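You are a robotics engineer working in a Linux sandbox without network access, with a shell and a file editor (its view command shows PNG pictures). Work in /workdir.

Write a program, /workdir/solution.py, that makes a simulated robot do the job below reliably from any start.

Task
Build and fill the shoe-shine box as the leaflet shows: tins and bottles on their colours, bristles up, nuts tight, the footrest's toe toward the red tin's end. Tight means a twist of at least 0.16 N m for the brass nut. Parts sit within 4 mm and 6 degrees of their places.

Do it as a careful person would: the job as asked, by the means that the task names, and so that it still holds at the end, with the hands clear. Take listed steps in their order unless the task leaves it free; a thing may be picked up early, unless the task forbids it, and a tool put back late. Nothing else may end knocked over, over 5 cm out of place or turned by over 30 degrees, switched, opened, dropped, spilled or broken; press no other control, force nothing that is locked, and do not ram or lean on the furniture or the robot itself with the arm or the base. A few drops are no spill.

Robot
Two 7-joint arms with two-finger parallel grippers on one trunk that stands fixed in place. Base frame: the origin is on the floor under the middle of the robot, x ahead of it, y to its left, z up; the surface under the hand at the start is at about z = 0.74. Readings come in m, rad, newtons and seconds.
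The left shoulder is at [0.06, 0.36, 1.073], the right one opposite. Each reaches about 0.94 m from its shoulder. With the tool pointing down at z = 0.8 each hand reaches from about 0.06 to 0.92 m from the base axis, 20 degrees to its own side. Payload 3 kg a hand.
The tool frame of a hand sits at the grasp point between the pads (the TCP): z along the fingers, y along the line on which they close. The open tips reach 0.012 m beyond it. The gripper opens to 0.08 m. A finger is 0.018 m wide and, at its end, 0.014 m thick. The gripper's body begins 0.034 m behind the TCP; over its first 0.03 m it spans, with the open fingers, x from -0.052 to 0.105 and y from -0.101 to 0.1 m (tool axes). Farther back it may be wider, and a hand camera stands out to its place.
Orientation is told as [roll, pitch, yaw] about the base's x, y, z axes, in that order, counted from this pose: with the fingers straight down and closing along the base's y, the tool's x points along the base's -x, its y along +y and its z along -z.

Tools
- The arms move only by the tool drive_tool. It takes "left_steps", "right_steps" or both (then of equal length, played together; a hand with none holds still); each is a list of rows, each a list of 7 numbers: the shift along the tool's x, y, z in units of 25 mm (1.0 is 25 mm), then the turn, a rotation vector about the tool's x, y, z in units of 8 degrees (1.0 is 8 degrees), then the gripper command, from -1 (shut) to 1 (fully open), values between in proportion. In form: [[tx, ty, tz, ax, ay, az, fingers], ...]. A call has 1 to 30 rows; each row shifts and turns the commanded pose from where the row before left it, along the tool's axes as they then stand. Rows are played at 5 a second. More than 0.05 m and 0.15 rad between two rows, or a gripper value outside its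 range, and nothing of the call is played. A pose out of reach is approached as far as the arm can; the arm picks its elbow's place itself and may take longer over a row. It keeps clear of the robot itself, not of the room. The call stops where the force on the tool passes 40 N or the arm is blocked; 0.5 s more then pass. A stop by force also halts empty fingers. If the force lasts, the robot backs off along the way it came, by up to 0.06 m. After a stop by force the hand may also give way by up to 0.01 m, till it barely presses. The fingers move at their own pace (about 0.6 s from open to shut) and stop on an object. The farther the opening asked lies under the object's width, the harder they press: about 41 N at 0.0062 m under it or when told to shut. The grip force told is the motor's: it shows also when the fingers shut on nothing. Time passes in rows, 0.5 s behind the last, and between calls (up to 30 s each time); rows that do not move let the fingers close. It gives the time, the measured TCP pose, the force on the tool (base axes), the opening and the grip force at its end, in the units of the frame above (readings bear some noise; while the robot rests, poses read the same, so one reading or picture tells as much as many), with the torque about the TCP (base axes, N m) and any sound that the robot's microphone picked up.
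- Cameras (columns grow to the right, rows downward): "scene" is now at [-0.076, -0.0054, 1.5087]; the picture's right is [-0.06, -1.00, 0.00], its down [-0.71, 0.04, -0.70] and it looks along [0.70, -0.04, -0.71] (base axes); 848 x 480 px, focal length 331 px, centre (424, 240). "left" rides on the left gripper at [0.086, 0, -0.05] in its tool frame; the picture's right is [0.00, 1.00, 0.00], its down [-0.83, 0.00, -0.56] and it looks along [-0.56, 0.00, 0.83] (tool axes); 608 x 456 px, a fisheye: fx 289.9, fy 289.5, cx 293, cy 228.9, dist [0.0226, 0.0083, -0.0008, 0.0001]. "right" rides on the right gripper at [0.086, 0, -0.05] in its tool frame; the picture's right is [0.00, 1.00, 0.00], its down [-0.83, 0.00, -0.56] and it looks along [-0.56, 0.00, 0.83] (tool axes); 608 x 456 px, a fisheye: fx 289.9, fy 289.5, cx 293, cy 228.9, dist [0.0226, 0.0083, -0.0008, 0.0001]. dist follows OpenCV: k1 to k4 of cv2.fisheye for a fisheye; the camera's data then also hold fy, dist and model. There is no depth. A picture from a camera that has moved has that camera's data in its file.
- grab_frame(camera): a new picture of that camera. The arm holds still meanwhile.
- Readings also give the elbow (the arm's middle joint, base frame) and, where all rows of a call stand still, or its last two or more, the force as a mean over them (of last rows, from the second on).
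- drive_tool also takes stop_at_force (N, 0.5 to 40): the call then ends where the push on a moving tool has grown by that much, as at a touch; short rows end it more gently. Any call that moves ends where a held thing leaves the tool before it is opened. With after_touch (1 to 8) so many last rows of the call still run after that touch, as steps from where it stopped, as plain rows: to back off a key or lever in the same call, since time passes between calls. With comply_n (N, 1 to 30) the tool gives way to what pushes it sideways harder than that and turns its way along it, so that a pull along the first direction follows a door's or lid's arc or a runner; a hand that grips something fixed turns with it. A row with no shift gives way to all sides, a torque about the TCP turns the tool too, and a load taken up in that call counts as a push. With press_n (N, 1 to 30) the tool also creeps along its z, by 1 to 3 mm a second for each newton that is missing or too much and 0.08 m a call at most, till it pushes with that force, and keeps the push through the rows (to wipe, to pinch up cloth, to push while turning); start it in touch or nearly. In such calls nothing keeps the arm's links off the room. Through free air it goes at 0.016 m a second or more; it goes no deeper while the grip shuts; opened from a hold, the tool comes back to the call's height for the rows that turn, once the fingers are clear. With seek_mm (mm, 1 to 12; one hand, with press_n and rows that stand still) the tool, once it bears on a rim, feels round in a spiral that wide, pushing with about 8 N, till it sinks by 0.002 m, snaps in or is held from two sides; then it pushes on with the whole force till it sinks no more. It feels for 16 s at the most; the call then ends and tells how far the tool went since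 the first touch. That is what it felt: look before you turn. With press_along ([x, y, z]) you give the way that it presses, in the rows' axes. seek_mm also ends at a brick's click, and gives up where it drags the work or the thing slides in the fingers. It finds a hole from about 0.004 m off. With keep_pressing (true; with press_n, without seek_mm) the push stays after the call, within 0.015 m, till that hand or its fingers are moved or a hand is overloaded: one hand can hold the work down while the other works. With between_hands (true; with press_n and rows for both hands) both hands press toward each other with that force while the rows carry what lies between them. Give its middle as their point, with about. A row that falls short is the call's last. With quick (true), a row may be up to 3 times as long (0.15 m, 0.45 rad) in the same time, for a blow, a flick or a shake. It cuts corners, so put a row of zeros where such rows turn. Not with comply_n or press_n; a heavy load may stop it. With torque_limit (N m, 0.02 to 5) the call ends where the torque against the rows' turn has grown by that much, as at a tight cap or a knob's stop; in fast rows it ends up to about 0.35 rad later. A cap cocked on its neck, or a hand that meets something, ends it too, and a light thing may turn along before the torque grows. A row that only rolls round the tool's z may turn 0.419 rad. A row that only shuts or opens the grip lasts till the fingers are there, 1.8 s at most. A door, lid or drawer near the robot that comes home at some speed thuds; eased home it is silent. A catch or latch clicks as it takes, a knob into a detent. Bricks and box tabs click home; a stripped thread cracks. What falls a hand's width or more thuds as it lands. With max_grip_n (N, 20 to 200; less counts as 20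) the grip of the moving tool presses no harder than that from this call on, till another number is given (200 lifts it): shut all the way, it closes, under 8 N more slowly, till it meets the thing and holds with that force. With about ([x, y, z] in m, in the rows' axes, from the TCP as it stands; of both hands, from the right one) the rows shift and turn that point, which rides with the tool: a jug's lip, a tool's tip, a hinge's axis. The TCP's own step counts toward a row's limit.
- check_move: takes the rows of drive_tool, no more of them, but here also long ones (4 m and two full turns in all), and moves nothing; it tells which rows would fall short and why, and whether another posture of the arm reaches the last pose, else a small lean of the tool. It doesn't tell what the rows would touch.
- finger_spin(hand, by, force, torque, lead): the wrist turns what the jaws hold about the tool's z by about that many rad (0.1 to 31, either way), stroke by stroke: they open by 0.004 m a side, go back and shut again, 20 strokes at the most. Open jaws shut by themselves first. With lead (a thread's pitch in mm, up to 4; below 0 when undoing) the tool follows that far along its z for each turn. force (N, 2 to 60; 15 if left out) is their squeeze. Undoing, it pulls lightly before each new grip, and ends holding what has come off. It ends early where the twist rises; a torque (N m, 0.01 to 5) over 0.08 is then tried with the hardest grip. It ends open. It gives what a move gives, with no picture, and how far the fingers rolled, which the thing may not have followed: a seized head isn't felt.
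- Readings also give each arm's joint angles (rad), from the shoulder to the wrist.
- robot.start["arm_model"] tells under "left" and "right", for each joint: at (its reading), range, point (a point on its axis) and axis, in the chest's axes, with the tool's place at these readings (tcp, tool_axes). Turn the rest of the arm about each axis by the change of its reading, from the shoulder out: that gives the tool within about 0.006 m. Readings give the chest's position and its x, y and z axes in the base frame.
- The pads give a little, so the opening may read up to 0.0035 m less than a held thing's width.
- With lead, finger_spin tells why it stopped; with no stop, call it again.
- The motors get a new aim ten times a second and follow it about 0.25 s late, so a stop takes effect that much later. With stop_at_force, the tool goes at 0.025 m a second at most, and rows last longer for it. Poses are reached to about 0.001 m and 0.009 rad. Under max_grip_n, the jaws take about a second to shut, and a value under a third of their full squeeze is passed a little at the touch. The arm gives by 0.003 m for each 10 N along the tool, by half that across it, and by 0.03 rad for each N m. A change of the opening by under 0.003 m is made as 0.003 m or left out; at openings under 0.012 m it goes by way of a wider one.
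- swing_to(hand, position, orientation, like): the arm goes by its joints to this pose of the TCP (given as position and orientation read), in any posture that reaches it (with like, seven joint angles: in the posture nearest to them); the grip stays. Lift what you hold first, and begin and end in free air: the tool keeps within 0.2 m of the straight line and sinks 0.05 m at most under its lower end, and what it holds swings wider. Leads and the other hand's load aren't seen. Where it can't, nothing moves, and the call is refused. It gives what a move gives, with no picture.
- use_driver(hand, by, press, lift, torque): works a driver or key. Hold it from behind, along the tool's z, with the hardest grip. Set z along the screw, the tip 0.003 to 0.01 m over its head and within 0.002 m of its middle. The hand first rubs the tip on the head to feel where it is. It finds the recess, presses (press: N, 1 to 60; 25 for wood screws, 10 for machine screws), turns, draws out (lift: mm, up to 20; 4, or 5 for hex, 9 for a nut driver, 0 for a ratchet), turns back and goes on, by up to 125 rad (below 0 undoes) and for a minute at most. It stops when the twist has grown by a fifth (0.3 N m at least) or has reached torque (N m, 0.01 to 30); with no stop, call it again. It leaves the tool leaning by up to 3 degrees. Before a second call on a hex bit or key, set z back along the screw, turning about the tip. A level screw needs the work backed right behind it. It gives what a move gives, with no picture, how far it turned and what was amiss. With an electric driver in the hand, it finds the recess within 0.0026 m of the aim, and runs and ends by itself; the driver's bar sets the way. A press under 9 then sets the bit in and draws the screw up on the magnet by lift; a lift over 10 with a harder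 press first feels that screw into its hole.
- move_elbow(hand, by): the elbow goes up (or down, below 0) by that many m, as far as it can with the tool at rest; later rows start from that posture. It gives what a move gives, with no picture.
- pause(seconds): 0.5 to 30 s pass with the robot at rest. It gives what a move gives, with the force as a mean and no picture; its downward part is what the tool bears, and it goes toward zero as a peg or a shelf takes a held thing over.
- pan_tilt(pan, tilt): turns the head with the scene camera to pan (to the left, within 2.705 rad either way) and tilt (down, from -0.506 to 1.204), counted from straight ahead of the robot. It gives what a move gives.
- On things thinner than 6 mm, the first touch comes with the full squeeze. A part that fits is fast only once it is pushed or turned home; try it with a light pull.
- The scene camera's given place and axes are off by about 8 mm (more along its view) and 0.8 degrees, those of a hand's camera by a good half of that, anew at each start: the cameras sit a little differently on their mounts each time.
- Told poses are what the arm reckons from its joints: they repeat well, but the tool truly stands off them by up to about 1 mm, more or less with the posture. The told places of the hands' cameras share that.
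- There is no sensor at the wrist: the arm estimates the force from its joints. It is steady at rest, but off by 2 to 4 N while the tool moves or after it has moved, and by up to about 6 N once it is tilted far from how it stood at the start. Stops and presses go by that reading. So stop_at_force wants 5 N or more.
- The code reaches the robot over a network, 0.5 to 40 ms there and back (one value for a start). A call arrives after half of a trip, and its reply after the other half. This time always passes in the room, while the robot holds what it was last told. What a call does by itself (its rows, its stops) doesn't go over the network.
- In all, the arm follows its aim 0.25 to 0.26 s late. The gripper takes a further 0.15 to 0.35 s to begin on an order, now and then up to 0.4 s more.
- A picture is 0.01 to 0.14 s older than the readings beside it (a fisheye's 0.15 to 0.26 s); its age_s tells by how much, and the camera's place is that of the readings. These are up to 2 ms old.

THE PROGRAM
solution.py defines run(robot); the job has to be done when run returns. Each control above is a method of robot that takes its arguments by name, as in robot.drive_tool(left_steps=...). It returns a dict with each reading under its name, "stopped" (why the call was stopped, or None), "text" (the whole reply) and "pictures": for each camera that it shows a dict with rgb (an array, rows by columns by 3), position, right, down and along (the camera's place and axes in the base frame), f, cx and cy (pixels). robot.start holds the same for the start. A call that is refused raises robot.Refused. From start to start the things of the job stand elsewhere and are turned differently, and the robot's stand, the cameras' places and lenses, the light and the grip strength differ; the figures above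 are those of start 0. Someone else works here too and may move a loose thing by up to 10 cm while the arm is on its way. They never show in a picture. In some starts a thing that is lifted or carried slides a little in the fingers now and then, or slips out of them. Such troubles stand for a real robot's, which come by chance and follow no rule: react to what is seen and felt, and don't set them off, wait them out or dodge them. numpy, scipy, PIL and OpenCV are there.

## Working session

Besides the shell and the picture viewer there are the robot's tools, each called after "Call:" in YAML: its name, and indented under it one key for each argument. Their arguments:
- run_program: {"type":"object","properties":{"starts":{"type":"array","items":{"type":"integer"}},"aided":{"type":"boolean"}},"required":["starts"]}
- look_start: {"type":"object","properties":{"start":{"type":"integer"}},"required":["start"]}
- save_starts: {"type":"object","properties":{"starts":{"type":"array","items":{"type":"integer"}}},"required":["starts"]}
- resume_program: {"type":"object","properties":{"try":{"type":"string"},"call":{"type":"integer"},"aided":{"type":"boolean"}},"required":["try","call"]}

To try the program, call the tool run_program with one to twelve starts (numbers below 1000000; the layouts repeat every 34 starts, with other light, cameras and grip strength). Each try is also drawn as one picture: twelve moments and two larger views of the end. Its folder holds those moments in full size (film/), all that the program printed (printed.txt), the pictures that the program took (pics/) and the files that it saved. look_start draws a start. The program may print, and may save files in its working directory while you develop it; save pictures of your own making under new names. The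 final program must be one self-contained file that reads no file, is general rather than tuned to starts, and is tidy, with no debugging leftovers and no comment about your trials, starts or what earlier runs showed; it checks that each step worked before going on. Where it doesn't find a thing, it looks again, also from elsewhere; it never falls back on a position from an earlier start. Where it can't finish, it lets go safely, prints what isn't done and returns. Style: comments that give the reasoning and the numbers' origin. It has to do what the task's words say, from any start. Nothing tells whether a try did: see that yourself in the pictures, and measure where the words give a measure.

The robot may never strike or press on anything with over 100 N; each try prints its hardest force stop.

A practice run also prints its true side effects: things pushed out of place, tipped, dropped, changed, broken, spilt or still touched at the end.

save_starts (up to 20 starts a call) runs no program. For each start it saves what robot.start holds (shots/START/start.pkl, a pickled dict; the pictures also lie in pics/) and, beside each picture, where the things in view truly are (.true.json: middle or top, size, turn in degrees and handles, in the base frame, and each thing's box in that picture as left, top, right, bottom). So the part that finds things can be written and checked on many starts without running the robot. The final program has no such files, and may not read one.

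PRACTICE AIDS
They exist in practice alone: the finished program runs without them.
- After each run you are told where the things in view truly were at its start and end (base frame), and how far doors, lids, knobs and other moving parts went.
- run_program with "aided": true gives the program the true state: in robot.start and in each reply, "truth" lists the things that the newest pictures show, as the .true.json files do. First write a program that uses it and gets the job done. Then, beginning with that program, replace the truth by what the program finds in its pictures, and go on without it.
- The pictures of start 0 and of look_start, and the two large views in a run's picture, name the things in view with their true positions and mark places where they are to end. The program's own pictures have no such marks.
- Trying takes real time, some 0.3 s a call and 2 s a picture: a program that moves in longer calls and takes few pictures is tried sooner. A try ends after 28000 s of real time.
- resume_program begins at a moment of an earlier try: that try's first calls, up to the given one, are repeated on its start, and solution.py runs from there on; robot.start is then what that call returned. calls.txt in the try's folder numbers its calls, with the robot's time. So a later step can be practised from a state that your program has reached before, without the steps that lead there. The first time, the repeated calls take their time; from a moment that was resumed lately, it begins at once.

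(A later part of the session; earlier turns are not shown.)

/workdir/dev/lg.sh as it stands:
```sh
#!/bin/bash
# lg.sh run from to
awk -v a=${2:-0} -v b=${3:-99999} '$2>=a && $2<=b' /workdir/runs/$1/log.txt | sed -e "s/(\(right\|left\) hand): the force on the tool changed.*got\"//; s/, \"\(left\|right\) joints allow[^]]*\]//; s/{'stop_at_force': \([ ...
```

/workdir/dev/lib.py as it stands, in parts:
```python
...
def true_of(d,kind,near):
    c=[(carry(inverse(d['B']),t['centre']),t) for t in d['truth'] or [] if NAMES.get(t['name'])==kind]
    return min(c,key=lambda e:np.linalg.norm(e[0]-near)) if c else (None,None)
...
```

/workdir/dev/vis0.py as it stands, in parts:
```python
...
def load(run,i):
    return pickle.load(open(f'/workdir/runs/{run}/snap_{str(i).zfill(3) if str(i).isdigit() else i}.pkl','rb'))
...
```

```bash
cd /workdir/dev; W=200 ./lg.sh 018_start64 1114 3000 | grep -v " look \| base " | head -75; cat ../runs/018_start64/printed.txt
```

```text
 571 1114.5 hold white bottle 2 0.33 [-0.1 0.1 0.1] [-0.2 0.3 0. ] before err[-0.1 -0.2 9.2] after err[-0.2 -0.1 9.1] T1 Y30.0
 571 1114.5 lower right [32.3 108. -0.2] t0.1 y73.1 0.0070
 579 1125.8 * drive_tool F7 row 4 } [-0.8, 0.0, -0.2] 0.0264
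 580 1142.9 * drive_tool SEEK {'stopped': None, 'the right tool went since the first touch': [-0.0015, -0.0002, -0.0003]} [-0.4, -5.1, 7.3] 0.0264
 580 1142.9 -> 0.0109
 585 1146.3 hold white bottle 2 0.34 [-0.1 0. 0. ] [-0.2 0.5 0. ] before err[-0.1 -0.2 8.6] after err[-0.2 -0.2 8.5] T1 Y30.0
 585 1146.3 lower right [31.6 106.3 -0. ] t0.1 y73.1 0.0070
 593 1157.8 * drive_tool F7 row 4 } [-0.1, 0.1, -0.4] 0.0264
 594 1174.9 * drive_tool SEEK {'stopped': None, 'the right tool went since the first touch': [-0.0014, -0.0014, 0.0]} [4.5, -1.3, 7.8] 0.0264
 594 1174.9 -> 0.0106
 594 1174.9 TROUBLE set_down the white bottle does not go down
 596 1177.3 set_down right [-86.4 -401.7 -13.9] t0.2 y30.4
 599 1188.4 * drive_tool {} {'stopped': 'stopped in row 12 (right hand): the held thing left the tool', 'heard': 'thud'} [2.1, 1.5, -1.5] 0.0
 599 1188.4 TROUBLE set_down the right arm was stopped: stopped in row 12 (right hand): the held thing left the tool
 599 1188.4 TROUBLE carry the right arm was stopped: stopped in row 12 (right hand): the held thing left the tool
 599 1188.4 recover
 603 1193.0 hunt white bottle 0.2700
 603 1193.0 review [-82.4 -379.5 0. ] 0.1450 0.2700
 613 1211.8 refit nut 0.83 d[0.3 0.7 -0. ] a0.0 err[0.9 -0.6 0. ] T0 Y156.0
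 613 1211.8 refit nut 0.83 d[0.5 -0. -0.1] a0.0 err[0.9 -0.6 0. ] T0 Y107.0
 613 1211.8 refit footrest 0.80 d[-0.3 0.1 -0.4] a0.6 err[0.6 0.1 -1.3] T0 Y-90.0
 613 1211.8 found white bottle [-73.9 -346.5 -14. ] t0.1 y0.7 0.64 err[0. -0.4 -0.6] T0 Y-10.0
 613 1211.8 search took 2 leaflet [159.5 37.5 -21.5] t0.2 y1.4
 613 1211.8 carry white bottle right c0.2 g[0. 0. 69.] l-0 place
 616 1222.7 refit white bottle 0.69 d[-0.4 -0.5 0. ] a0.2 err[-0.3 -0.9 -0.6] T0 Y-10.0
 616 1222.7 refit nut 0.79 d[0.1 -0.4 0. ] a0.0 err[1. -1. 0.] T0 Y156.0
 616 1222.7 refit footrest 0.75 d[0.6 0.4 -0.4] a0.2 err[1.3 0.5 -1.7] T0 Y-90.0
 620 1229.7 set_down right [31.5 107. -0.1] t0.1 y127.5 P:white bottle
 622 1237.5 side 0.1s [84.2 287.4 219. ] t150.0 y93.7
 627 1245.0 hold white bottle 2 0.44 [-0.6 0.5 0.7] [-0.1 -1. -0. ] before err[0.9 -1.2 -0.3] after err[-0.3 -0.7 -1.1] T0 Y75.0
 627 1245.0 lower right [30.8 107. 0.5] t0.2 y127.6 0.0070
 635 1257.5 * drive_tool F7 row 8 } [-0.5, 0.6, 0.2] 0.0218
 635 1257.5 -> 0.0009
 642 1263.2 refit white bottle P 0.75 d[0.1 -0.5 -0.6] a0.4 err[0.2 -0.2 -1.1] T0 Y75.0
 642 1263.2 carry divider right c1.6 g[-30. 0. 33.] l-0 place
 646 1275.4 refit divider 0.78 d[-0.2 1. 0. ] a0.1 err[-0.2 -0. -0.5] T0 Y-90.0
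 646 1275.4 refit side board 0.77 d[-0.3 0.2 0.2] a0.2 err[-0.3 -0.8 0.2] T0 Y-90.0
 646 1275.4 refit side board 0.72 d[-1.3 0.2 0.1] a0.2 err[-1.3 -0.8 0.1] T0 Y-90.0
 650 1282.5 set_down right [-12.7 20.2 0.2] t0.2 y88.1 P:divider
 651 1287.5 side 0.1s [-142.8 155.2 202.8] t150.0 y153.7
 656 1294.4 hold divider 2 0.55 [0.2 0.9 0.1] [-0. 0.4 0.1] before err[0.5 0.6 0.1] after err[-0.3 0.3 -0.3] T0 Y-92.0
 656 1294.4 lower right [-13. 20.6 -0.5] t0.1 y88.2 0.0160
 664 1303.4 hold divider 2 0.62 [-0. -0.1 -0.1] [-0. 0.2 0.1] before err[-0.6 0. -0.8] after err[-0.4 -0. -0.9] T1 Y-92.0
 665 1306.1 * drive_tool F7 row 6 } [-0.2, 0.3, -0.9] 0.005
 665 1306.1 -> 0.0018
 672 1311.7 refit divider P 0.96 d[-0.2 -0.1 -0.4] a0.3 err[0.2 0.1 -0.3] T0 Y-92.0
 672 1311.7 carry side board right c0.2 g[-30. 0. 38.] l-0 place
 676 1323.4 refit side board 0.82 d[-0. 0.7 0.1] a0.2 err[-0.4 -0.1 0.3] T0 Y-90.0
 676 1323.4 refit side board 0.72 d[0.8 0.1 0.2] a0.1 err[-0.5 -0.7 0.3] T0 Y-90.0
 676 1323.4 refit end board 0.61 d[-0.1 0.4 0.1] a0.3 err[-0.1 -0.6 0.1] T0 Y-90.0
 680 1330.5 set_down right [63.1 18.1 -0.1] t0.1 y88.1 P:side board
 681 1336.7 side 0.1s [-66. 152.5 236.9] t150.0 y153.7
 686 1344.0 hold side board 2 0.50 [-0.6 0.6 -0.3] [0.3 0.8 0.3] before err[0. 0.1 0.5] after err[-0.3 0.5 0.4] T0 Y-92.0
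 686 1344.0 lower right [63.1 18.3 0.7] t0.2 y88.1 0.0420
 693 1351.7 hold side board 2 0.52 [0.3 0.2 0.7] [0.2 -0.1 0. ] before err[0.2 0.6 0.8] after err[0. 0.3 0.2] T1 Y-92.0
 694 1357.0 * drive_tool F7 row 19 } [1.0, -2.3, -1.7] 0.0052
 694 1357.0 -> 0.0015
 701 1362.7 refit side board P 0.55 d[-0.1 -0.3 -1. ] a0.4 err[0.2 -0.1 -0.3] T0 Y-92.0
 701 1362.7 carry side board left c1.2 g[-60. 0. 38.] l-0 place
 705 1376.0 refit side board 0.73 d[1.2 0.6 0.1] a0.2 err[0.7 -0.1 0.4] T0 Y-90.0
 710 1384.3 set_down left [-88.7 22.8 0. ] t0.2 y-91.9 P:side board
 711 1388.9 side 0.1s [34.1 -84.4 186. ] t135.0 y7.8
 717 1400.4 hold side board 2 0.60 [-0.4 0.7 0.5] [0.7 0.1 0.2] before err[0. 0.6 0.4] after err[0.2 0.3 -0.2] T0 Y-92.0
 717 1400.4 lower left [-88.6 23.1 0.3] t0.0 y-92.0 0.0420
 724 1408.0 hold side board 2 0.47 [0.2 -0.3 0.1] [0.3 0.1 0.1] before err[0.6 -0.7 -0.2] after err[0.1 -0.4 -0.5] T1 Y-92.0
 725 1413.4 * drive_tool F7 row 19 } [-1.3, 1.1, 2.3] 0.0052
 725 1413.4 -> 0.0008
 732 1418.9 refit side board P 0.64 d[0.2 0.1 -0.8] a0.3 err[-0.1 0.7 -0.8] T0 Y-92.0
 732 1418.9 carry end board left c0.2 g[-30. 0. 106.] l-0 place
 737 1433.4 refit end board 0.64 d[0.4 0.1 -0.1] a0.4 err[0.4 -0.5 0.1] T0 Y-90.0
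 737 1433.4 refit end board 0.74 d[0.5 0.7 0. ] a0.1 err[0.5 -0.3 0. ] T0 Y-90.0
 741 1440.2 set_down left [-16.8 -107.1 0.5] t0.1 y-1.9 P:end board
 742 1446.2 side 0.0s [-17.1 -298.6 276.2] t150.0 y-90.0
 747 1453.6 hold end board 2 0.53 [-0.7 0.8 0.5] [0.3 -0.1 0.1] before err[-1. 0.2 -0. ] after err[-0.3 0.8 -0.6] T0 Y-2.0
 747 1453.6 lower left [-16.8 -107.4 0.1] t0.1 y-1.8 0.0420
Trying again: the brown tin does not go down.
Trying again: the right arm was stopped: stopped in row 12 (right hand): the held thing left the tool; the commanded pose is now the measured one.
The box is built and filled.
```

```bash
cd /workdir/dev; cat lib.py; cat t34.py; grep -h "^ *[0-9]* *[0-9.]* *hold" ../runs/01[0-8]_start*/log.txt | wc -l; ls ../runs
```

```text
import glob, os, pickle, sys, time
for _f in sorted(glob.glob('/workdir/dev/src/[0-8]*.py')):
    exec(compile(open(_f).read(), _f, 'exec'))
from vis0 import load, sheet
from explib import rot_of
np.set_printoptions(suppress=True, linewidth=200, precision=3)
def overlay(view, items, zoom=3, crop=None, others=(), gamma=0.7, size=None):
    pts=[Sighting(view,s,T,others,3) for s,T in items]
    allp=np.vstack([p.pixels for p in pts])
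    if crop is None:
        if len(allp)==0: return np.zeros((10,10,3),np.uint8)
        lo=allp.min(0)-12; hi=allp.max(0)+12
    else: lo,hi=np.array(crop[:2],float),np.array(crop[2:],float)
    if size:
        c=(lo+hi)/2; zoom=min(size[0]/(hi-lo)[0],size[1]/(hi-lo)[1]); lo=c-np.array(size)/zoom/2; hi=c+np.array(size)/zoom/2
    w,h=np.round((hi-lo)*zoom).astype(int)
    A=np.array([[zoom,0,-lo[0]*zoom],[0,zoom,-lo[1]*zoom]])
    im=cv2.warpAffine(view.rgb,A,(int(w),int(h)),flags=cv2.INTER_CUBIC)
    im=(255*(np.clip(im,0,255)/255)**gamma).astype(np.uint8)
    for p in pts:
        for q,s in zip(p.pixels,p.silhouette):
            cv2.circle(im,tuple(np.round((q-lo)*zoom*16).astype(int).tolist()),20,(0,255,0) if s else (0,255,255),-1,cv2.LINE_AA,4)
    return im
def d6(d): return frame(d[:3],d[3:6])

def shapefit(build, par, free, obs, blur=(2,1.5,1.1,0.8,0.7,0.7), psd=2.0, verbose=True, maxpts=None):
    """obs: list of dict(view, key, T, others); blocks: obs with the same key share a pose nudge (sd given), same mkey share a mount nudge"""
    global spread, SKIN_STEP, circle
    sp0, ss0, ci0 = spread, SKIN_STEP, circle
    SKIN_STEP=1.0
    rec=[]
    def sp_rec(a,b,step):
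        o=sp0(a,b,step); rec.append(len(o)); return o
    def ci_rec(r,x=0.,y=0.):
        o=ci0(r,x,y); rec.append(len(o)); return o
    def sp_play(a,b,step):
        n=next(it); return a+(b-a)*((np.arange(n)+.5)/n)[:,None]
    def ci_play(r,x=0.,y=0.):
        n=next(it); an=np.arange(n)*2*np.pi/n; return np.c_[np.cos(an),np.sin(an)]*r*(1+(np.pi/n)**2/3)+(x,y)
    par=dict(par); p0=dict(par)
    keys={}
    for o in obs:
        for k in ('key','mkey'):
            if o.get(k) is not None: keys.setdefault(o[k],len(keys))
    nf=len(free); N=nf+6*len(keys); acc=np.zeros(N); sd=np.full(N,float(psd))
    for o in obs:
        if o.get('key') is not None: i=nf+6*keys[o['key']]; sd[i:i+6]=o['sd']
        if o.get('mkey') is not None: i=nf+6*keys[o['mkey']]; sd[i:i+6]=o['msd']
    for near in blur:
        rec.clear(); spread,circle=sp_rec,ci_rec; S=build(**par); D=[]
        for k in free:
            it=iter(rec); spread,circle=sp_play,ci_play
            D.append((build(**{**par,k:par[k]+0.01}).edges[:,:3]-S.edges[:,:3])/0.01)
        spread,circle=sp0,ci0
        look={}
        for i,e in enumerate(S.edges): look[e[:3].tobytes()]=i
        Js=[];O=[];C=[];W=[]
        for o in obs:
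            v=o['view']; s=Sighting(v,S,o['T'],o.get('others',()),round(2.5*near+1))
            if len(s.points)==0: continue
            idx=np.array([look[p.tobytes()] for p in s.points]); L=inverse(v.pose)@o['T']
            J=np.zeros((len(idx),N),np.float32)
            for j in range(nf): J[:,j]=np.sum((v.pixels(carry(L,s.points+D[j][idx]*0.01))-s.pixels)*s.normals,1)/0.01
            for j,e in enumerate(np.eye(6)*1e-5):
                if o.get('key') is not None: J[:,nf+6*keys[o['key']]+j]=s.moved(inverse(v.pose)@nudged(o['T'],e[:3],e[3:]))/1e-5
                if o.get('mkey') is not None: J[:,nf+6*keys[o['mkey']]+j]=s.moved(inverse(d6(e))@L)/1e-5
            Js.append(J*sd.astype(np.float32));O.append(s.offsets);C.append(s.clarity);W.append(s.weights)
        import scipy.sparse as sps
        J=sps.vstack([sps.csr_matrix(j) for j in Js]).astype(float).tocsr();O=np.vstack(O);C=np.vstack(C);W=np.concatenate(W); ch=np.zeros(N)
        for _ in range(15):
            m=O-(J@ch)[:,None]; pull=C*np.exp(-.5*(m/near)**2); pull*=(W/(pull.sum(1)+.25))[:,None]
            A=(J.T@J.multiply((pull.sum(1)/(4*near**2))[:,None])).toarray()+np.eye(N)
            ch=np.linalg.solve(A,J.T@(pull*O).sum(1)/(4*near**2)-acc)
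        acc+=ch; d=ch*sd
        for j,k in enumerate(free): par[k]+=d[j]
        done=set()
        for o in obs:
            if o.get('key') is not None and id(o['T']) not in done:
                done.add(id(o['T'])); e=d[nf+6*keys[o['key']]:][:6]; o['T'][:]=nudged(o['T'],e[:3],e[3:])
            if o.get('mkey') is not None and id(o['view'].mount) not in done:
                done.add(id(o['view'].mount)); o['view'].mount[:]=o['view'].mount@d6(d[nf+6*keys[o['mkey']]:][:6])
    err=np.sqrt(np.diag(np.linalg.inv(A)))*sd
    SKIN_STEP=ss0
    if verbose:
        print('support',np.average((C*np.exp(-.5*m**2)).max(1),weights=W).round(3),' '.join(f'{k}={par[k]:.2f}({err[j]:.2f})' for j,k in enumerate(free)))
    return par
def toolpose(d,h): 
    T=np.eye(4); T[:3,:3]=rot_of(d['reading'][h+'_orientation']); T[:3,3]=d['reading'][h+'_position']; return T
def crude_hand(d,h):
    g=d['reading'][h+'_finger_gap']*500
    return [(Shape(block(-11,11,g-1,g+18,-12,13),block(-11,11,g+3,g+27,-36,-10),block(-11,11,-g+1,-g-18,-12,13),block(-11,11,-g-3,-g-27,-36,-10),block(-24,24,-103,103,-105,-32)),toolpose(d,h))]
RUNS=['007_start6','007_start12']+['009_start%d'%i for i in (0,7,10,17,18,23,24,25)]+['010_start%d'%i for i in (2,9,16,22,30,33)]
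def truth(run):
    from lay import things
    return things(int(run.split('start')[1])%34)
def truebase(run):
    c=[t for t in truth(run) if t['name']=='bridge board'][0]['centre']; return shift(c[0]+.16,c[1],.766)
def getview(run,name,M):
    d=load(run,name); h='left' if name[0] in 'lr' and not name.startswith('right') else 'right'
    v=View(d['pic'],M,crude_hand(d,h)); v.tool=toolpose(d,h); v.gap=d['reading'][h+'_finger_gap']; return v
NAMES={'small black polish tin':'black tin','small brown polish tin':'brown tin','small red polish tin':'red tin','white lotion bottle':'white bottle','blue lotion bottle':'blue bottle','round dauber':'dauber','buffing brush':'brush','bridge board':'bridge','cast footrest':'footrest','brass nut':'nut','pale divider':'divider','side board':'side board','end board':'end board'}
def calib(run,h='right'): return pickle.load(open('/workdir/dev/cal.pkl','rb'))[run,h]
def tpose(t,run,h='right'):
    B,_=calib(run,h); S=SHAPES[NAMES[t['name']]]
    return B@inverse(truebase(run))@frame(t['centre'],(0,0,t['yaw']*DEG))@frame(-S.centre)
def logged(f):
    d=pickle.load(open(f,'rb')); v=View.__new__(View); v.__dict__.update(d['view'])
    v.rgb=cv2.imdecode(d['png'],1).astype(np.float32); v.__dict__.pop('evidence',None)
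    v.smooth=cv2.GaussianBlur(v.rgb,(0,0),.7); v.slopes=[cv2.Sobel(v.smooth,cv2.CV_32F,*a,scale=1/8) for a in ((1,0),(0,1))]
    v.in_front=[(hand_shape(round(d["gap"]*1000)),d['tool'])]; return v,d
def scene_of(d):
    sc=Scene(); sc.base.pose=d['base']; sc.leaflet.pose=d['leaflet']
    for t,(k,T,p) in zip(sc.things,d['things']): t.pose=T
    sc.take_stock(); return sc
def true_of(d,kind,near):
    c=[(carry(inverse(d['B']),t['centre']),t) for t in d['truth'] or [] if NAMES.get(t['name'])==kind]
    return min(c,key=lambda e:np.linalg.norm(e[0]-near)) if c else (None,None)
def vf(run,n): return '/workdir/runs/%s/v_%03d.pkl'%(run,n)
from lib import *
run='018_start95'; vs=[logged(vf(run,n)) for n in (14,15,16)]
d=vs[0][1]; sc=scene_of(d); views=[v for v,d in vs]
t=sc.things[2]; c,tr=true_of(vs[2][1],'red tin',np.zeros(3)); print(c,tr)
for lean in (0,180):
    P=frame(c)@turn(x=lean*DEG)@frame(-t.shape.centre); P,s=fitted(views,t.shape,P,(3,3,1,.3,.3,1),sc.others(t)); print(lean,likeness(views,t.shape,P,sc.others(t)),sc.misfit(t.shape,P,t))
ims=[overlay(v,[(t.shape,P)],others=sc.others(t),size=(400,330),crop=(*(v.project(c)-70),*(v.project(c)+70))) for v in views]
cv2.imwrite('/workdir/pics/a.png',np.hstack(ims)[...,::-1])
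410
003_start0
004_start0
005_start0
006_start0
007_start12
007_start6
008_start6
009_start0
009_start10
009_start16
009_start17
009_start18
009_start2
009_start22
009_start23
009_start24
009_start25
009_start7
009_start9
010_start16
010_start2
010_start22
010_start30
010_start33
010_start9
011_start0
012_start1
012_start11
013_start0
013_start1
013_start22
013_start6
014_start40
014_start46
014_start49
014_start61
015_start61
016_start49
017_start49
018_start36
018_start41
018_start44
018_start50
018_start54
018_start62
018_start64
018_start95
```

```bash
cd /workdir/dev; W=200 ./lg.sh 018_start64 1453 3000 | grep -v " look \| base \| side " | head -90
```

```text
 747 1453.6 hold end board 2 0.53 [-0.7 0.8 0.5] [0.3 -0.1 0.1] before err[-1. 0.2 -0. ] after err[-0.3 0.8 -0.6] T0 Y-2.0
 747 1453.6 lower left [-16.8 -107.4 0.1] t0.1 y-1.8 0.0420
 759 1467.8 hold end board 2 0.51 [0.1 0.1 0. ] [0. -0. -0.] before err[-0.1 0.9 -0.6] after err[-0.1 1. -0.6] T0 Y-2.0
 760 1473.3 * drive_tool F7 row 19 } [-3.0, 1.4, 2.1] 0.0116
 760 1473.3 -> 0.0004
 767 1478.8 refit end board P 0.58 d[0.1 0.6 0.2] a0.5 err[-0.4 0.7 -0.4] T0 Y-2.0
 767 1478.8 carry end board left c0.2 g[30. 0. 106.] l-0 place
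 771 1492.1 refit end board 0.69 d[0.2 -0.1 0.2] a0.3 err[0.7 -0.5 0.2] T0 Y-90.0
 779 1504.6 set_down left [-8.6 148. -0.6] t0.2 y-1.9 P:end board
 785 1516.7 hold end board 2 0.54 [0. 0.8 0.8] [-0.2 -0.2 0.1] before err[-0.3 -0.1 0.3] after err[-0.1 0.9 -0.7] T0 Y-2.0
 785 1516.7 lower left [-8.5 148.3 -0. ] t0.0 y-1.9 0.0420
 797 1530.8 hold end board 2 0.53 [-0.7 0. 0.2] [-0. -0.1 -0.1] before err[-0.5 0.4 -0.6] after err[0.3 0.4 -0.9] T0 Y-2.0
 798 1536.0 * drive_tool F7 row 19 } [-1.3, 2.3, 1.2] 0.0116
 798 1536.0 -> 0.0002
 805 1541.5 refit end board P 0.72 d[-0.3 0.1 -0.6] a0.4 err[0.4 0.5 -1.2] T0 Y-2.0
 805 1541.5 carry bridge left c0.9 g[0. 0. 17.5] l-0 place
 809 1553.7 refit bridge 0.82 d[0.6 0.9 -0.4] a0.1 err[0.6 -0.1 -0.4] T0 Y-90.0
 813 1561.2 set_down left [-13.3 20.4 110.3] t0.0 y-92.0 P:bridge
 819 1572.4 refit end board P 0.49 d[-0.1 -0.3 -0. ] a0.1 err[-0.4 0.1 -0.5] T0 Y-2.0
 819 1572.4 refit end board P 0.73 d[0.1 -0. 0.7] a0.1 err[0.7 -0.1 -1.2] T0 Y-2.0
 819 1572.4 hold bridge 2 0.62 [-0.8 0.5 0.8] [-0.1 -0.1 -0.2] before err[-0.2 0.5 -0.2] after err[0.3 -0.4 -1. ] T0 Y-92.0
 819 1572.4 lower left [-13.2 19.9 109.9] t0.0 y-92.1 0.0280
 830 1585.5 refit end board P 0.45 d[-0.2 -0. 0.1] a0.2 err[-0.4 0.3 -0.5] T0 Y-2.0
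 830 1585.5 refit end board P 0.71 d[-0. -0.2 0.1] a0.1 err[0.7 0. -1.2] T0 Y-2.0
 830 1585.5 hold bridge 2 0.64 [-0.4 0.1 0.4] [-0.1 -0. 0.1] before err[0. -0.3 -0.3] after err[0.1 -0.7 -0.7] T0 Y-92.0
 831 1590.0 * drive_tool F7 row 12 } [0.2, 0.3, 1.4] 0.0354
 831 1590.0 -> 0.0003
 838 1595.5 refit bridge P 0.82 d[-0. 0.7 0.2] a0.1 err[0.2 -0.8 -0.8] T0 Y-92.0
 838 1595.5 carry nut right c1.2 g[0. 0. 17.] l-0 place
 840 1604.6 elbow right
 843 1610.3 refit nut 0.63 d[-0.9 -0.8 -0. ] a0.0 err[0.1 -1.4 0. ] T0 Y107.0
 843 1610.3 refit nut 0.63 d[-1.4 0.1 0.1] a0.0 err[-0.4 -0.9 0.1] T0 Y156.0
 847 1617.3 set_down right [-18.1 -107.8 124. ] t0.0 y103.1 P:nut
 853 1630.9 refit end board P 0.60 d[0.3 -0.2 -0.3] a0.3 err[-0.4 0.8 -0.8] T0 Y-2.0
 853 1630.9 refit end board P 0.66 d[0.3 -0.8 0.2] a0.1 err[0.8 -0.1 -0.9] T0 Y-2.0
 853 1630.9 refit bridge P 0.69 d[0.2 -0. 0.3] a0.3 err[0.2 -0. -0.6] T0 Y-92.0
 853 1630.9 hold nut 2 0.49 [-1.8 0.4 1.2] [-0. -0. -0.] before err[0.4 -1.7 0.7] after err[-0.4 -0.1 -0.5] T0 Y164.0
 853 1630.9 lower right [-17.5 -107.3 123.8] t0.0 y103.1 0.0140
 856 1637.3 * drive_tool F7 row 10 } [1.1, 0.2, -0.7] 0.0258
 856 1637.3 -> 0.0066
 856 1637.3 spin right nut 
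 857 1703.0 * finger_spin {'stopped': None, 'fingers rolled': 19.548, 'strokes': 7} [-0.5, -1.1, -1.3] 0.0414
 861 1770.0 * finger_spin {'stopped': None, 'fingers rolled': 15.533, 'strokes': 6} [0.6, -0.4, -1.7] 0.0394
 866 1802.5 * finger_spin {'stopped': 'TWIST', 'fingers rolled': 2.845, 'strokes': 3} [0.0, -0.5, -0.9] 0.0396
 869 1817.8 * finger_spin {'stopped': 'TWIST', 'fingers rolled': 0.017, 'strokes': 2} [-0.5, 0.5, -1.9] 0.0396
 875 1822.0 refit nut P 0.57 d[-0.1 0.1 0.3] a0.1 err[0.2 0.2 -1. ] T0 Y158.0
 875 1822.0 carry nut right c1.4 g[0. 0. 17.] l-0 place
 879 1834.7 refit nut 0.69 d[0.4 -0.3 -0.1] a0.0 err[0. -1.2 0. ] T0 Y156.0
 883 1841.6 set_down right [-8.3 146.8 123.8] t0.0 y43.1 P:nut
 890 1856.8 refit end board P None 
 890 1856.8 refit end board P 0.56 d[-0.3 0.6 -0.2] a0.3 err[-0.8 -0.1 -0.8] T0 Y-2.0
 890 1856.8 refit bridge P 0.60 d[0.1 0. -0.3] a0.4 err[-0.1 0.5 -0.8] T0 Y-92.0
 890 1856.8 hold nut 2 0.49 [-0.6 0.2 0.7] [-0. 0. -0.] before err[-0.9 -1. 0.4] after err[-0.6 -0.4 -0.3] T0 Y152.0
 890 1856.8 lower right [-9.1 147.7 124. ] t0.0 y43.1 0.0140
 893 1863.0 * drive_tool F7 row 10 } [-0.4, -0.2, -1.0] 0.0252
 893 1863.0 -> 0.0067
 893 1863.0 spin right nut 
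 894 1927.2 * finger_spin {'stopped': None, 'fingers rolled': 17.628, 'strokes': 7} [-0.6, -0.7, -1.0] 0.0394
 899 1994.8 * finger_spin {'stopped': None, 'fingers rolled': 15.708, 'strokes': 6} [-0.7, -1.1, -1.6] 0.0394
 902 2034.7 * finger_spin {'stopped': 'TWIST', 'fingers rolled': 4.573, 'strokes': 4} [-0.2, -0.8, -1.2] 0.0398
 908 2056.0 * finger_spin {'stopped': 'TWIST', 'fingers rolled': 0.524, 'strokes': 2} [-0.9, -1.7, -0.8] 0.0404
 914 2060.3 refit nut P 0.60 d[-0.4 0.3 0.7] a0.1 err[-0.4 -0. -0.4] T0 Y145.0
 914 2060.3 carry footrest right c0.0 g[0. 0. 21.] l-0 place
 919 2074.7 refit footrest 0.76 d[-1. 0.1 0.9] a0.3 err[0.3 0.6 -0.8] T0 Y-90.0
 923 2082.2 set_down right [-12.9 19.3 123.9] t0.0 y-92.4 P:footrest
 929 2095.2 refit end board P 0.48 d[-0.4 0.3 -0.1] a0.2 err[-0. -0.7 -0.6] T0 Y-2.0
 929 2095.2 refit end board P 0.50 d[-0.2 0.7 -0.3] a0.4 err[0.5 0.2 -1. ] T0 Y-2.0
 929 2095.2 refit bridge P 0.59 d[-0.5 0.3 -0.1] a0.5 err[-0.2 -0.6 -0.7] T0 Y-92.0
 929 2095.2 hold footrest 2 0.42 [-0.5 0.4 -0.5] [-0. 0.5 0.2] before err[-0.1 0. -1.3] after err[-0.5 0.5 -0.8] T0 Y-92.0
 929 2095.2 lower right [-13.1 19.4 124.1] t0.0 y-92.3 0.0120
 935 2101.8 refit end board P 0.35 d[-0.2 0. 0.3] a0.1 err[-0.3 -0.7 -0.5] T0 Y-2.0
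 935 2101.8 refit end board P 0.53 d[-0.2 0.1 0.2] a0.2 err[0.3 0.3 -1. ] T0 Y-2.0
 935 2101.8 refit bridge P 0.46 d[0.1 0.2 -0. ] a0.1 err[-0.2 -0.4 -0.9] T0 Y-92.0
 935 2101.8 hold footrest 2 0.46 [-0.3 0.3 0.5] [0.2 -0.3 0.2] before err[0.2 0.4 -0. ] after err[-0. 0.8 -0.5] T0 Y-92.0
 936 2104.9 * drive_tool F7 row 4 } [-0.4, -1.2, -1.0] 0.05
 936 2104.9 -> 0.0006
 943 2110.6 refit footrest P 0.77 d[-0. -0.7 0.8] a1.0 err[-0.3 0.4 -0.2] T0 Y-92.0
 943 2110.6 review [-13. 20.1 59.9] 0.1600 0.3000
 954 2139.8 END [('brown tin', 4), ('dauber', 5), ('white bottle', 5)] []
```

```bash
cd /workdir/runs/018_start64; ls | grep -v "^v_" ; ls film; cd /workdir/dev; cat > t35.py <<'E'
from lib import *
run='018_start64'
# where is the blue bottle truly, over time
for f in sorted(glob.glob('/workdir/runs/%s/v_*.pkl'%run)):
    d=pickle.load(open(f,'rb'))
    c,t=true_of(d,'blue bottle',np.zeros(3))
    if c is not None: print(f[-7:-4],c*1000,t.get('tilt'))
E
python3 t35.py | awk '{k=$2" "$3" "$4" "$5" "$6; if(k!=p)print; p=k}'; grep " look " ../runs/018_start64/log.txt | awk '$2>1150 && $2<1270' | cut -c1-60
```

```text
calls.txt
film
film.png
log.txt
pics
printed.txt
solution.py
00_0s.png
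01_33s.png
02_127s.png
03_195s.png
04_306s.png
05_479s.png
06_664s.png
07_1016s.png
08_1207s.png
09_1413s.png
10_1802s.png
11_2140s.png
001 [  91. -312.   25.] 0
033 [  91. -311.   25.] 0
085 [33. 58. 58.] 1
087 [32. 60. 40.] 0
104 [31. 61. 40.] 0
106 [30. 62. 40.] 0
110 [148.  97. -10.] 92
 606 1197.5    look 110 right gap 80.0 q7 -50 model -52 bend
 609 1202.9    look 111 right gap 80.0 q7 50 model 45 bend 3
 613 1211.8    look 112 right gap 80.0 q7 -127 model -132 be
 616 1222.7   look 113 right gap 31.2 q7 -43 model -44 bend 
 625 1243.7    look 114 right gap 21.8 q7 -85 model -93 bend
 627 1245.0    look 115 left gap 80.0 q7 -92 model -92 bend 
 640 1261.8   look 116 right gap 27.8 q7 -85 model -92 bend 
 642 1263.2   look 117 left gap 80.0 q7 -92 model -92 bend 6
```

```bash
cd /workdir/dev; sed -n 594,601p ../runs/018_start64/calls.txt | cut -c1-700; grep -n "" ../runs/018_start64/log.txt | awk '$3>1140 && $3<1200' | cut -c1-200
```

```text
594 1174.9 s drive_tool
595 1176.4 s pause
596 1177.3 s drive_tool
597 1181.2 s drive_tool
598 1185.6 s drive_tool
599 1188.4 s drive_tool
600 1189.9 s pause
601 1191.0 s drive_tool
416: 580 1142.9       * drive_tool {'press_n': 10, 'seek_mm': 3, 'press_along': [0.011832859584662271, 0.011862763525816084, 0.9998596192844175]} {'stopped': None, "right joints allow a turn about the
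417: 580 1142.9     -> 0.0109
418: 583 1145.1    look 108 right gap 26.4 q7 -34 model -39 bend 54 q56 [-10.  54.] miss 0.1 0.0
419: 583 1145.1    base [-12.3  20.8  -0.1] [  0.9  -0.  -21. ]
420: 585 1146.3    look 109 left gap 80.0 q7 -88 model -79 bend 17 q56 [48. 30.] miss 0.7 0.4
421: 585 1146.3    base [-11.6  20.1   0.6] [ -0.4  -0.2 -21.6]
422: 585 1146.3    hold white bottle 2 0.34 [-0.1  0.   0. ] [-0.2  0.5  0. ] before err[-0.1 -0.2  8.6]  after err[-0.2 -0.2  8.5] T1 Y30.0
423: 585 1146.3    lower right [ 31.6 106.3  -0. ] t0.1 y73.1 0.0070
424: 593 1157.8       * drive_tool {'stop_at_force': 7} {'stopped': "stopped in row 4 (right hand): the force on the tool changed by as much as was asked; the commanded pose now lies on the row's line
425: 594 1174.9       * drive_tool {'press_n': 10, 'seek_mm': 3, 'press_along': [0.022828242711245412, 0.007864119568580625, 0.9997084709844802]} {'stopped': None, "right joints allow a turn about the
426: 594 1174.9     -> 0.0106
427: 594 1174.9    TROUBLE set_down the white bottle does not go down
428: 596 1177.3   set_down right [ -86.4 -401.7  -13.9] t0.2 y30.4
429: 599 1188.4      * drive_tool {} {'stopped': 'stopped in row 12 (right hand): the held thing left the tool; the commanded pose is now the measured one', "right joints allow a turn about the tool's
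430: 599 1188.4    TROUBLE set_down the right arm was stopped: stopped in row 12 (right hand): the held thing left the tool; the commanded pose is now the measured one
431: 599 1188.4   TROUBLE carry the right arm was stopped: stopped in row 12 (right hand): the held thing left the tool; the commanded pose is now the measured one
432: 599 1188.4  recover
433: 603 1193.0  hunt white bottle 0.2700
434: 603 1193.0   review [ -82.4 -379.5    0. ] 0.1450 0.2700
435: 606 1197.5    look 110 right gap 80.0 q7 -50 model -52 bend 55 q56 [-15.  58.] miss 0.3 0.1
```

View /workdir/runs/018_start64/film.png

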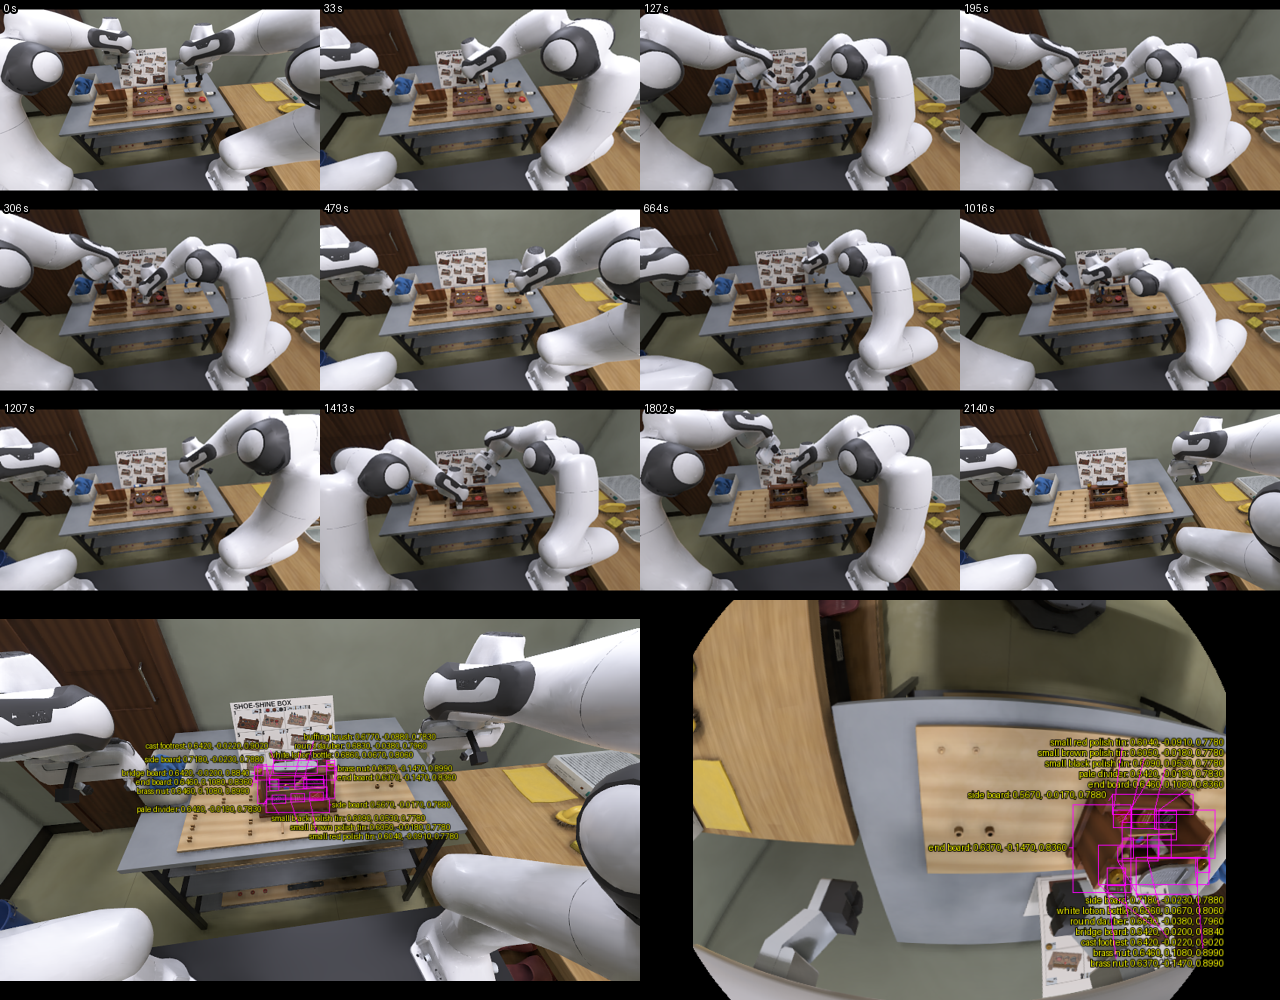

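```bash
cd /workdir/runs; for r in 01[3-8]_start*; do grep -H -B4 "left the tool" $r/log.txt | grep -v "TROUBLE" | grep "left the tool\|set_down" | cut -c1-150; done; echo; for r in 01[3-8]_start*; do grep -H -A1 "seek_mm" $r/log.txt | sed -e "s/{'press_n[^}]*}/SEEK/; s/, \"\(left\|right\) joints allow[^]]*\]//" | cut -c1-170 | grep -v "^--" | paste - - | sed 's/  */ /g' | cut -c1-230; done | grep -v 018_start64
```

```text
018_start41/log.txt- 490  924.4   set_down right [  -1.  -128.   123.9] t0.0 y90.0 P:nut
018_start41/log.txt: 491  926.0      * drive_tool {} {'stopped': 'stopped in row 5 (right hand): the held thing left the tool; the commanded pose is n
018_start64/log.txt- 596 1177.3   set_down right [ -86.4 -401.7  -13.9] t0.2 y30.4
018_start64/log.txt: 599 1188.4      * drive_tool {} {'stopped': 'stopped in row 12 (right hand): the held thing left the tool; the commanded pose is 
018_start95/log.txt-  48  110.1   set_down right [-37. -73.   0.] t0.0 y75.0 P:red tin
018_start95/log.txt:  49  112.3      * drive_tool {} {'stopped': 'stopped in row 9 (right hand): the held thing left the tool; the commanded pose is n

013_start1/log.txt: 435 945.1 * drive_tool SEEK {'stopped': 'stopped in row 5 (right hand): it sank and bears again, or is held from two sides; the commanded pose i	013_start1/log.txt- 435 945.1 -> 0.0072
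013_start22/log.txt: 406 740.0 * drive_tool SEEK {'stopped': 'stopped in row 5 (right hand): it sank and bears again, or is held from two sides; the commanded pose 	013_start22/log.txt- 406 740.0 -> 0.0073
013_start22/log.txt: 519 1117.7 * drive_tool SEEK {'stopped': 'stopped in row 5 (left hand): it sank and bears again, or is held from two sides; the commanded pose i	013_start22/log.txt- 519 1117.7 -> 0.0072
014_start46/log.txt: 153 300.7 * drive_tool SEEK {'stopped': 'stopped in row 5 (right hand): it sank and bears again, or is held from two sides; the commanded pose	014_start46/log.txt- 153 300.7 -> 0.0002
018_start36/log.txt: 196 382.4 * drive_tool SEEK {'stopped': None, 'the right tool went since the first touch': [-0.0041, -0.004, -0.0051]} [1.0, -11.2, 9.1] 0.027	018_start36/log.txt- 196 382.4 -> -0.0002
018_start41/log.txt: 540 1026.0 * drive_tool SEEK {'stopped': 'stopped in row 5 (right hand): it sank and bears again, or is held from two sides; the commanded pose	018_start41/log.txt- 540 1026.0 -> 0.0089
018_start50/log.txt: 517 1001.2 * drive_tool SEEK {'stopped': None, 'the right tool went since the first touch': [0.0003, -0.0009, -0.0012]} [-0.5, -0.2, 6.6] 0.025	018_start50/log.txt- 517 1001.2 -> 0.0059
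018_start50/log.txt: 558 1245.3 * drive_tool SEEK {'stopped': 'stopped in row 5 (right hand): it sank and bears again, or is held from two sides; the commanded pose	018_start50/log.txt- 558 1245.3 -> 0.0083
018_start62/log.txt: 148 306.9 * drive_tool SEEK {'stopped': None, 'the right tool went since the first touch': [-0.0038, -0.0012, -0.0026], 'stops so far': '1, th	018_start62/log.txt- 148 306.9 -> 0.0037grep: 015_start61/log.txt: No such file or directory
grep: 016_start49/log.txt: No such file or directory
grep: 017_start49/log.txt: No such file or directory
grep: 015_start61/log.txt: No such file or directory
grep: 016_start49/log.txt: No such file or directory
grep: 017_start49/log.txt: No such file or directory
```

```bash
cd /workdir/dev; W=190 ./lg.sh 018_start41 840 1400 | grep -v " look \| base \| side " | head -70
```

```text
 441 843.0 * drive_tool F7 row 19 } [-1.3, -1.0, 0.8] 0.0118
 441 843.0 -> 0.0008
 448 848.7 refit end board P 0.71 d[-0.5 0.2 -0.3] a0.6 err[0.2 -0.3 -0.5] T0 Y0.0
 448 848.7 carry bridge left c0.9 g[0. 0. 20.] l-0 place
 452 860.5 refit bridge 0.84 d[0. 0.8 -0.7] a0.1 err[0. 0.8 -0.7] T0 Y-90.0
 456 867.8 set_down left [0.6 -0.5 110.1] t0.0 y-90.0 P:bridge
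 462 878.7 refit end board P 0.53 d[-0.1 -0. 0.6] a0.2 err[-0.7 -1.2 -1. ] T0 Y-180.0
 462 878.7 refit end board P 0.64 d[-0.2 -0.6 0.7] a0.3 err[-0.9 -0.4 -0.3] T0 Y0.0
 462 878.7 hold bridge 2 0.64 [-1.1 0.3 0.8] [-0.1 -0.1 -0.2] before err[-0.6 -0. 0.2] after err[-0.3 -1.1 -0.6] T0 Y-90.0
 462 878.7 lower left [-0.7 -0.4 109.6] t0.0 y-90.0 0.0280
 473 891.9 refit end board P 0.56 d[-0.2 0.2 -0. ] a0.1 err[-0.9 -1. -0.8] T0 Y-180.0
 473 891.9 refit end board P 0.65 d[-0.1 -0.1 -0.1] a0.2 err[-1. -0.6 -0.2] T0 Y0.0
 473 891.9 hold bridge 2 0.62 [0. -0.1 -0.1] [-0. -0. 0.] before err[-0.4 -0.4 -0.6] after err[-0.4 -0.4 -0.5] T0 Y-90.0
 474 896.3 -> 0.0002
 481 902.5 refit bridge P 0.82 d[0. 0.4 0.1] a0.5 err[-0.7 -1.2 -0.9] T0 Y-90.0
 481 902.5 carry nut right c1.1 g[0. 0. 17.] l-0 place
 486 917.3 refit nut 0.75 d[-2.1 -0.1 -0. ] a0.0 err[-1.6 -0.1 0. ] T0 Y92.0
 486 917.3 refit nut 0.56 d[-0.5 1.1 0. ] a0.0 err[-1.4 1.2 0. ] T0 Y127.0
 486 917.3 refit footrest 0.85 d[-1.1 -0.4 -0.9] a0.8 err[-1.9 -0.3 0.1] T57 Y-94.0
 490 924.4 set_down right [-1. -128. 123.9] t0.0 y90.0 P:nut
 491 926.0 * drive_tool {} {'stopped': 'stopped in row 5 (right hand): the held thing left the tool'} [-0.4, 1.1, 0.4] 0.0
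 491 926.0 TROUBLE set_down the right arm was stopped: stopped in row 5 (right hand): the held thing left the tool
 492 927.5 TROUBLE carry the right arm was stopped: stopped in row 5 (right hand): the held thing left the tool
 492 927.5 recover
 496 932.4 hunt nut 0.2700
 496 932.4 review [-147.3 -316.3 0. ] 0.1450 0.2700
 506 952.6 refit nut 0.74 d[0.9 -0.7 0. ] a0.0 err[-0.5 0.5 0. ] T0 Y127.0
 506 952.6 refit footrest 0.58 d[0.9 0. 0.1] a1.8 err[-1. -0.3 0.3] T57 Y-94.0
 506 952.6 found nut - 
 506 952.6 search took 2 leaflet [183.4 57.1 -21. ] t0.2 y8.1
 506 952.6 review [-130. -240. -14.] 0.1450 0.2700
 516 976.0 refit footrest 0.54 d[0.3 0.5 -0. ] a0.3 err[-0.6 0.2 0.2] T57 Y-94.0
 516 976.0 found nut [-150.1 -306.4 -0.5] t91.8 y-161.3 0.48 err[-0.6 0.2 0.3] T90 Y21.0
 516 976.0 search took 3 leaflet [183.4 57.1 -21. ] t0.2 y8.1
 516 976.0 carry nut right c1.1 g[0. 0. 17.] l-0 place
 519 986.9 refit nut 0.49 d[-1.1 -1. 0. ] a0.0 err[-1.6 -0.6 0. ] T0 Y127.0
 519 986.9 refit nut None 
 524 995.2 set_down right [-1.3 -127.7 124. ] t0.0 y15.0 P:nut
 531 1011.5 refit end board P 0.51 d[0.1 0.3 -0.2] a0.5 err[-1.2 -0.1 -0.3] T0 Y-180.0
 531 1011.5 refit end board P 0.63 d[-0.1 -0. -0.6] a0.2 err[-0.3 -1. -0.3] T0 Y0.0
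 531 1011.5 refit bridge P 0.76 d[-0.1 0.6 -0.4] a0.4 err[-1.1 -0.9 -0.8] T0 Y-90.0
 531 1011.5 hold nut 2 0.13 [0.5 -0.1 0.6] [-0. 0.2 -0. ] before err[-1.9 -0.9 3.1] after err[-2.4 -1.1 2.5] T1 Y88.0
 531 1011.5 lower right [-1.3 -128. 124.5] t0.0 y15.0 0.0140
 539 1023.4 * drive_tool F7 row 5 } [-1.1, -0.3, 0.5] 0.0252
 540 1026.0 * drive_tool SEEK {'stopped': 'stopped in row 5 (right hand): it sank and bears again, or is held from two sides', 'the right tool went since the first touch': [-0.0007, -0.0002,
 540 1026.0 -> 0.0089
 540 1026.0 spin right nut 
 541 1089.0 * finger_spin {'stopped': None, 'fingers rolled': 17.977, 'strokes': 7} [0.2, 1.2, 0.6] 0.0403
 543 1151.8 * finger_spin {'stopped': None, 'fingers rolled': 15.708, 'strokes': 6} [-0.3, 2.5, -0.7] 0.0391
 547 1191.6 * finger_spin {'stopped': 'TWIST', 'fingers rolled': 4.014, 'strokes': 4} [-1.6, 1.2, -0.2] 0.0391
 551 1207.6 * finger_spin {'stopped': 'TWIST', 'fingers rolled': 0.035, 'strokes': 2} [-0.2, 0.3, 0.6] 0.0396
 554 1225.9 * finger_spin {'stopped': 'TWIST', 'fingers rolled': 0.908, 'strokes': 2} [-0.4, 0.6, -0.1] 0.0403
 557 1240.6 * finger_spin {'stopped': 'TWIST', 'fingers rolled': 0.035, 'strokes': 2} [-0.1, 1.0, 0.9] 0.0396
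 563 1259.2 * finger_spin {'stopped': 'TWIST', 'fingers rolled': 0.035, 'strokes': 2} [-0.1, 1.5, 2.3] 0.0398
 567 1275.2 * finger_spin {'stopped': 'TWIST', 'fingers rolled': 0.035, 'strokes': 2} [-0.6, 1.3, 1.1] 0.0401
 570 1291.1 * finger_spin {'stopped': 'TWIST', 'fingers rolled': 0.384, 'strokes': 2} [-0.5, 1.8, -1.0] 0.0413
 578 1298.1 refit nut P 0.14 d[0. 0. 0.] a0.0 err[-1.7 0.2 8.2] T0 Y85.0
 578 1298.1 tighten P:nut
 583 1310.0 refit nut P 0.29 d[0.8 -0.1 -0.1] a0.1 err[-0.9 0.1 8.1] T0 Y85.0
 587 1315.8 spin right nut 
 588 1328.0 * finger_spin {'stopped': 'TWIST', 'fingers rolled': 0.035, 'strokes': 2} [-0.5, 0.1, 0.8] 0.0403
 591 1345.3 * finger_spin {'stopped': 'TWIST', 'fingers rolled': 0.524, 'strokes': 2} [0.1, 1.1, 1.0] 0.0391
 596 1366.3 * finger_spin {'stopped': 'TWIST', 'fingers rolled': 0.803, 'strokes': 2} [0.4, 1.1, 0.7] 0.0394
 599 1395.1 * finger_spin {'stopped': 'TWIST', 'fingers rolled': 1.553, 'strokes': 4} [-0.9, 1.9, 0.1] 0.0391
```

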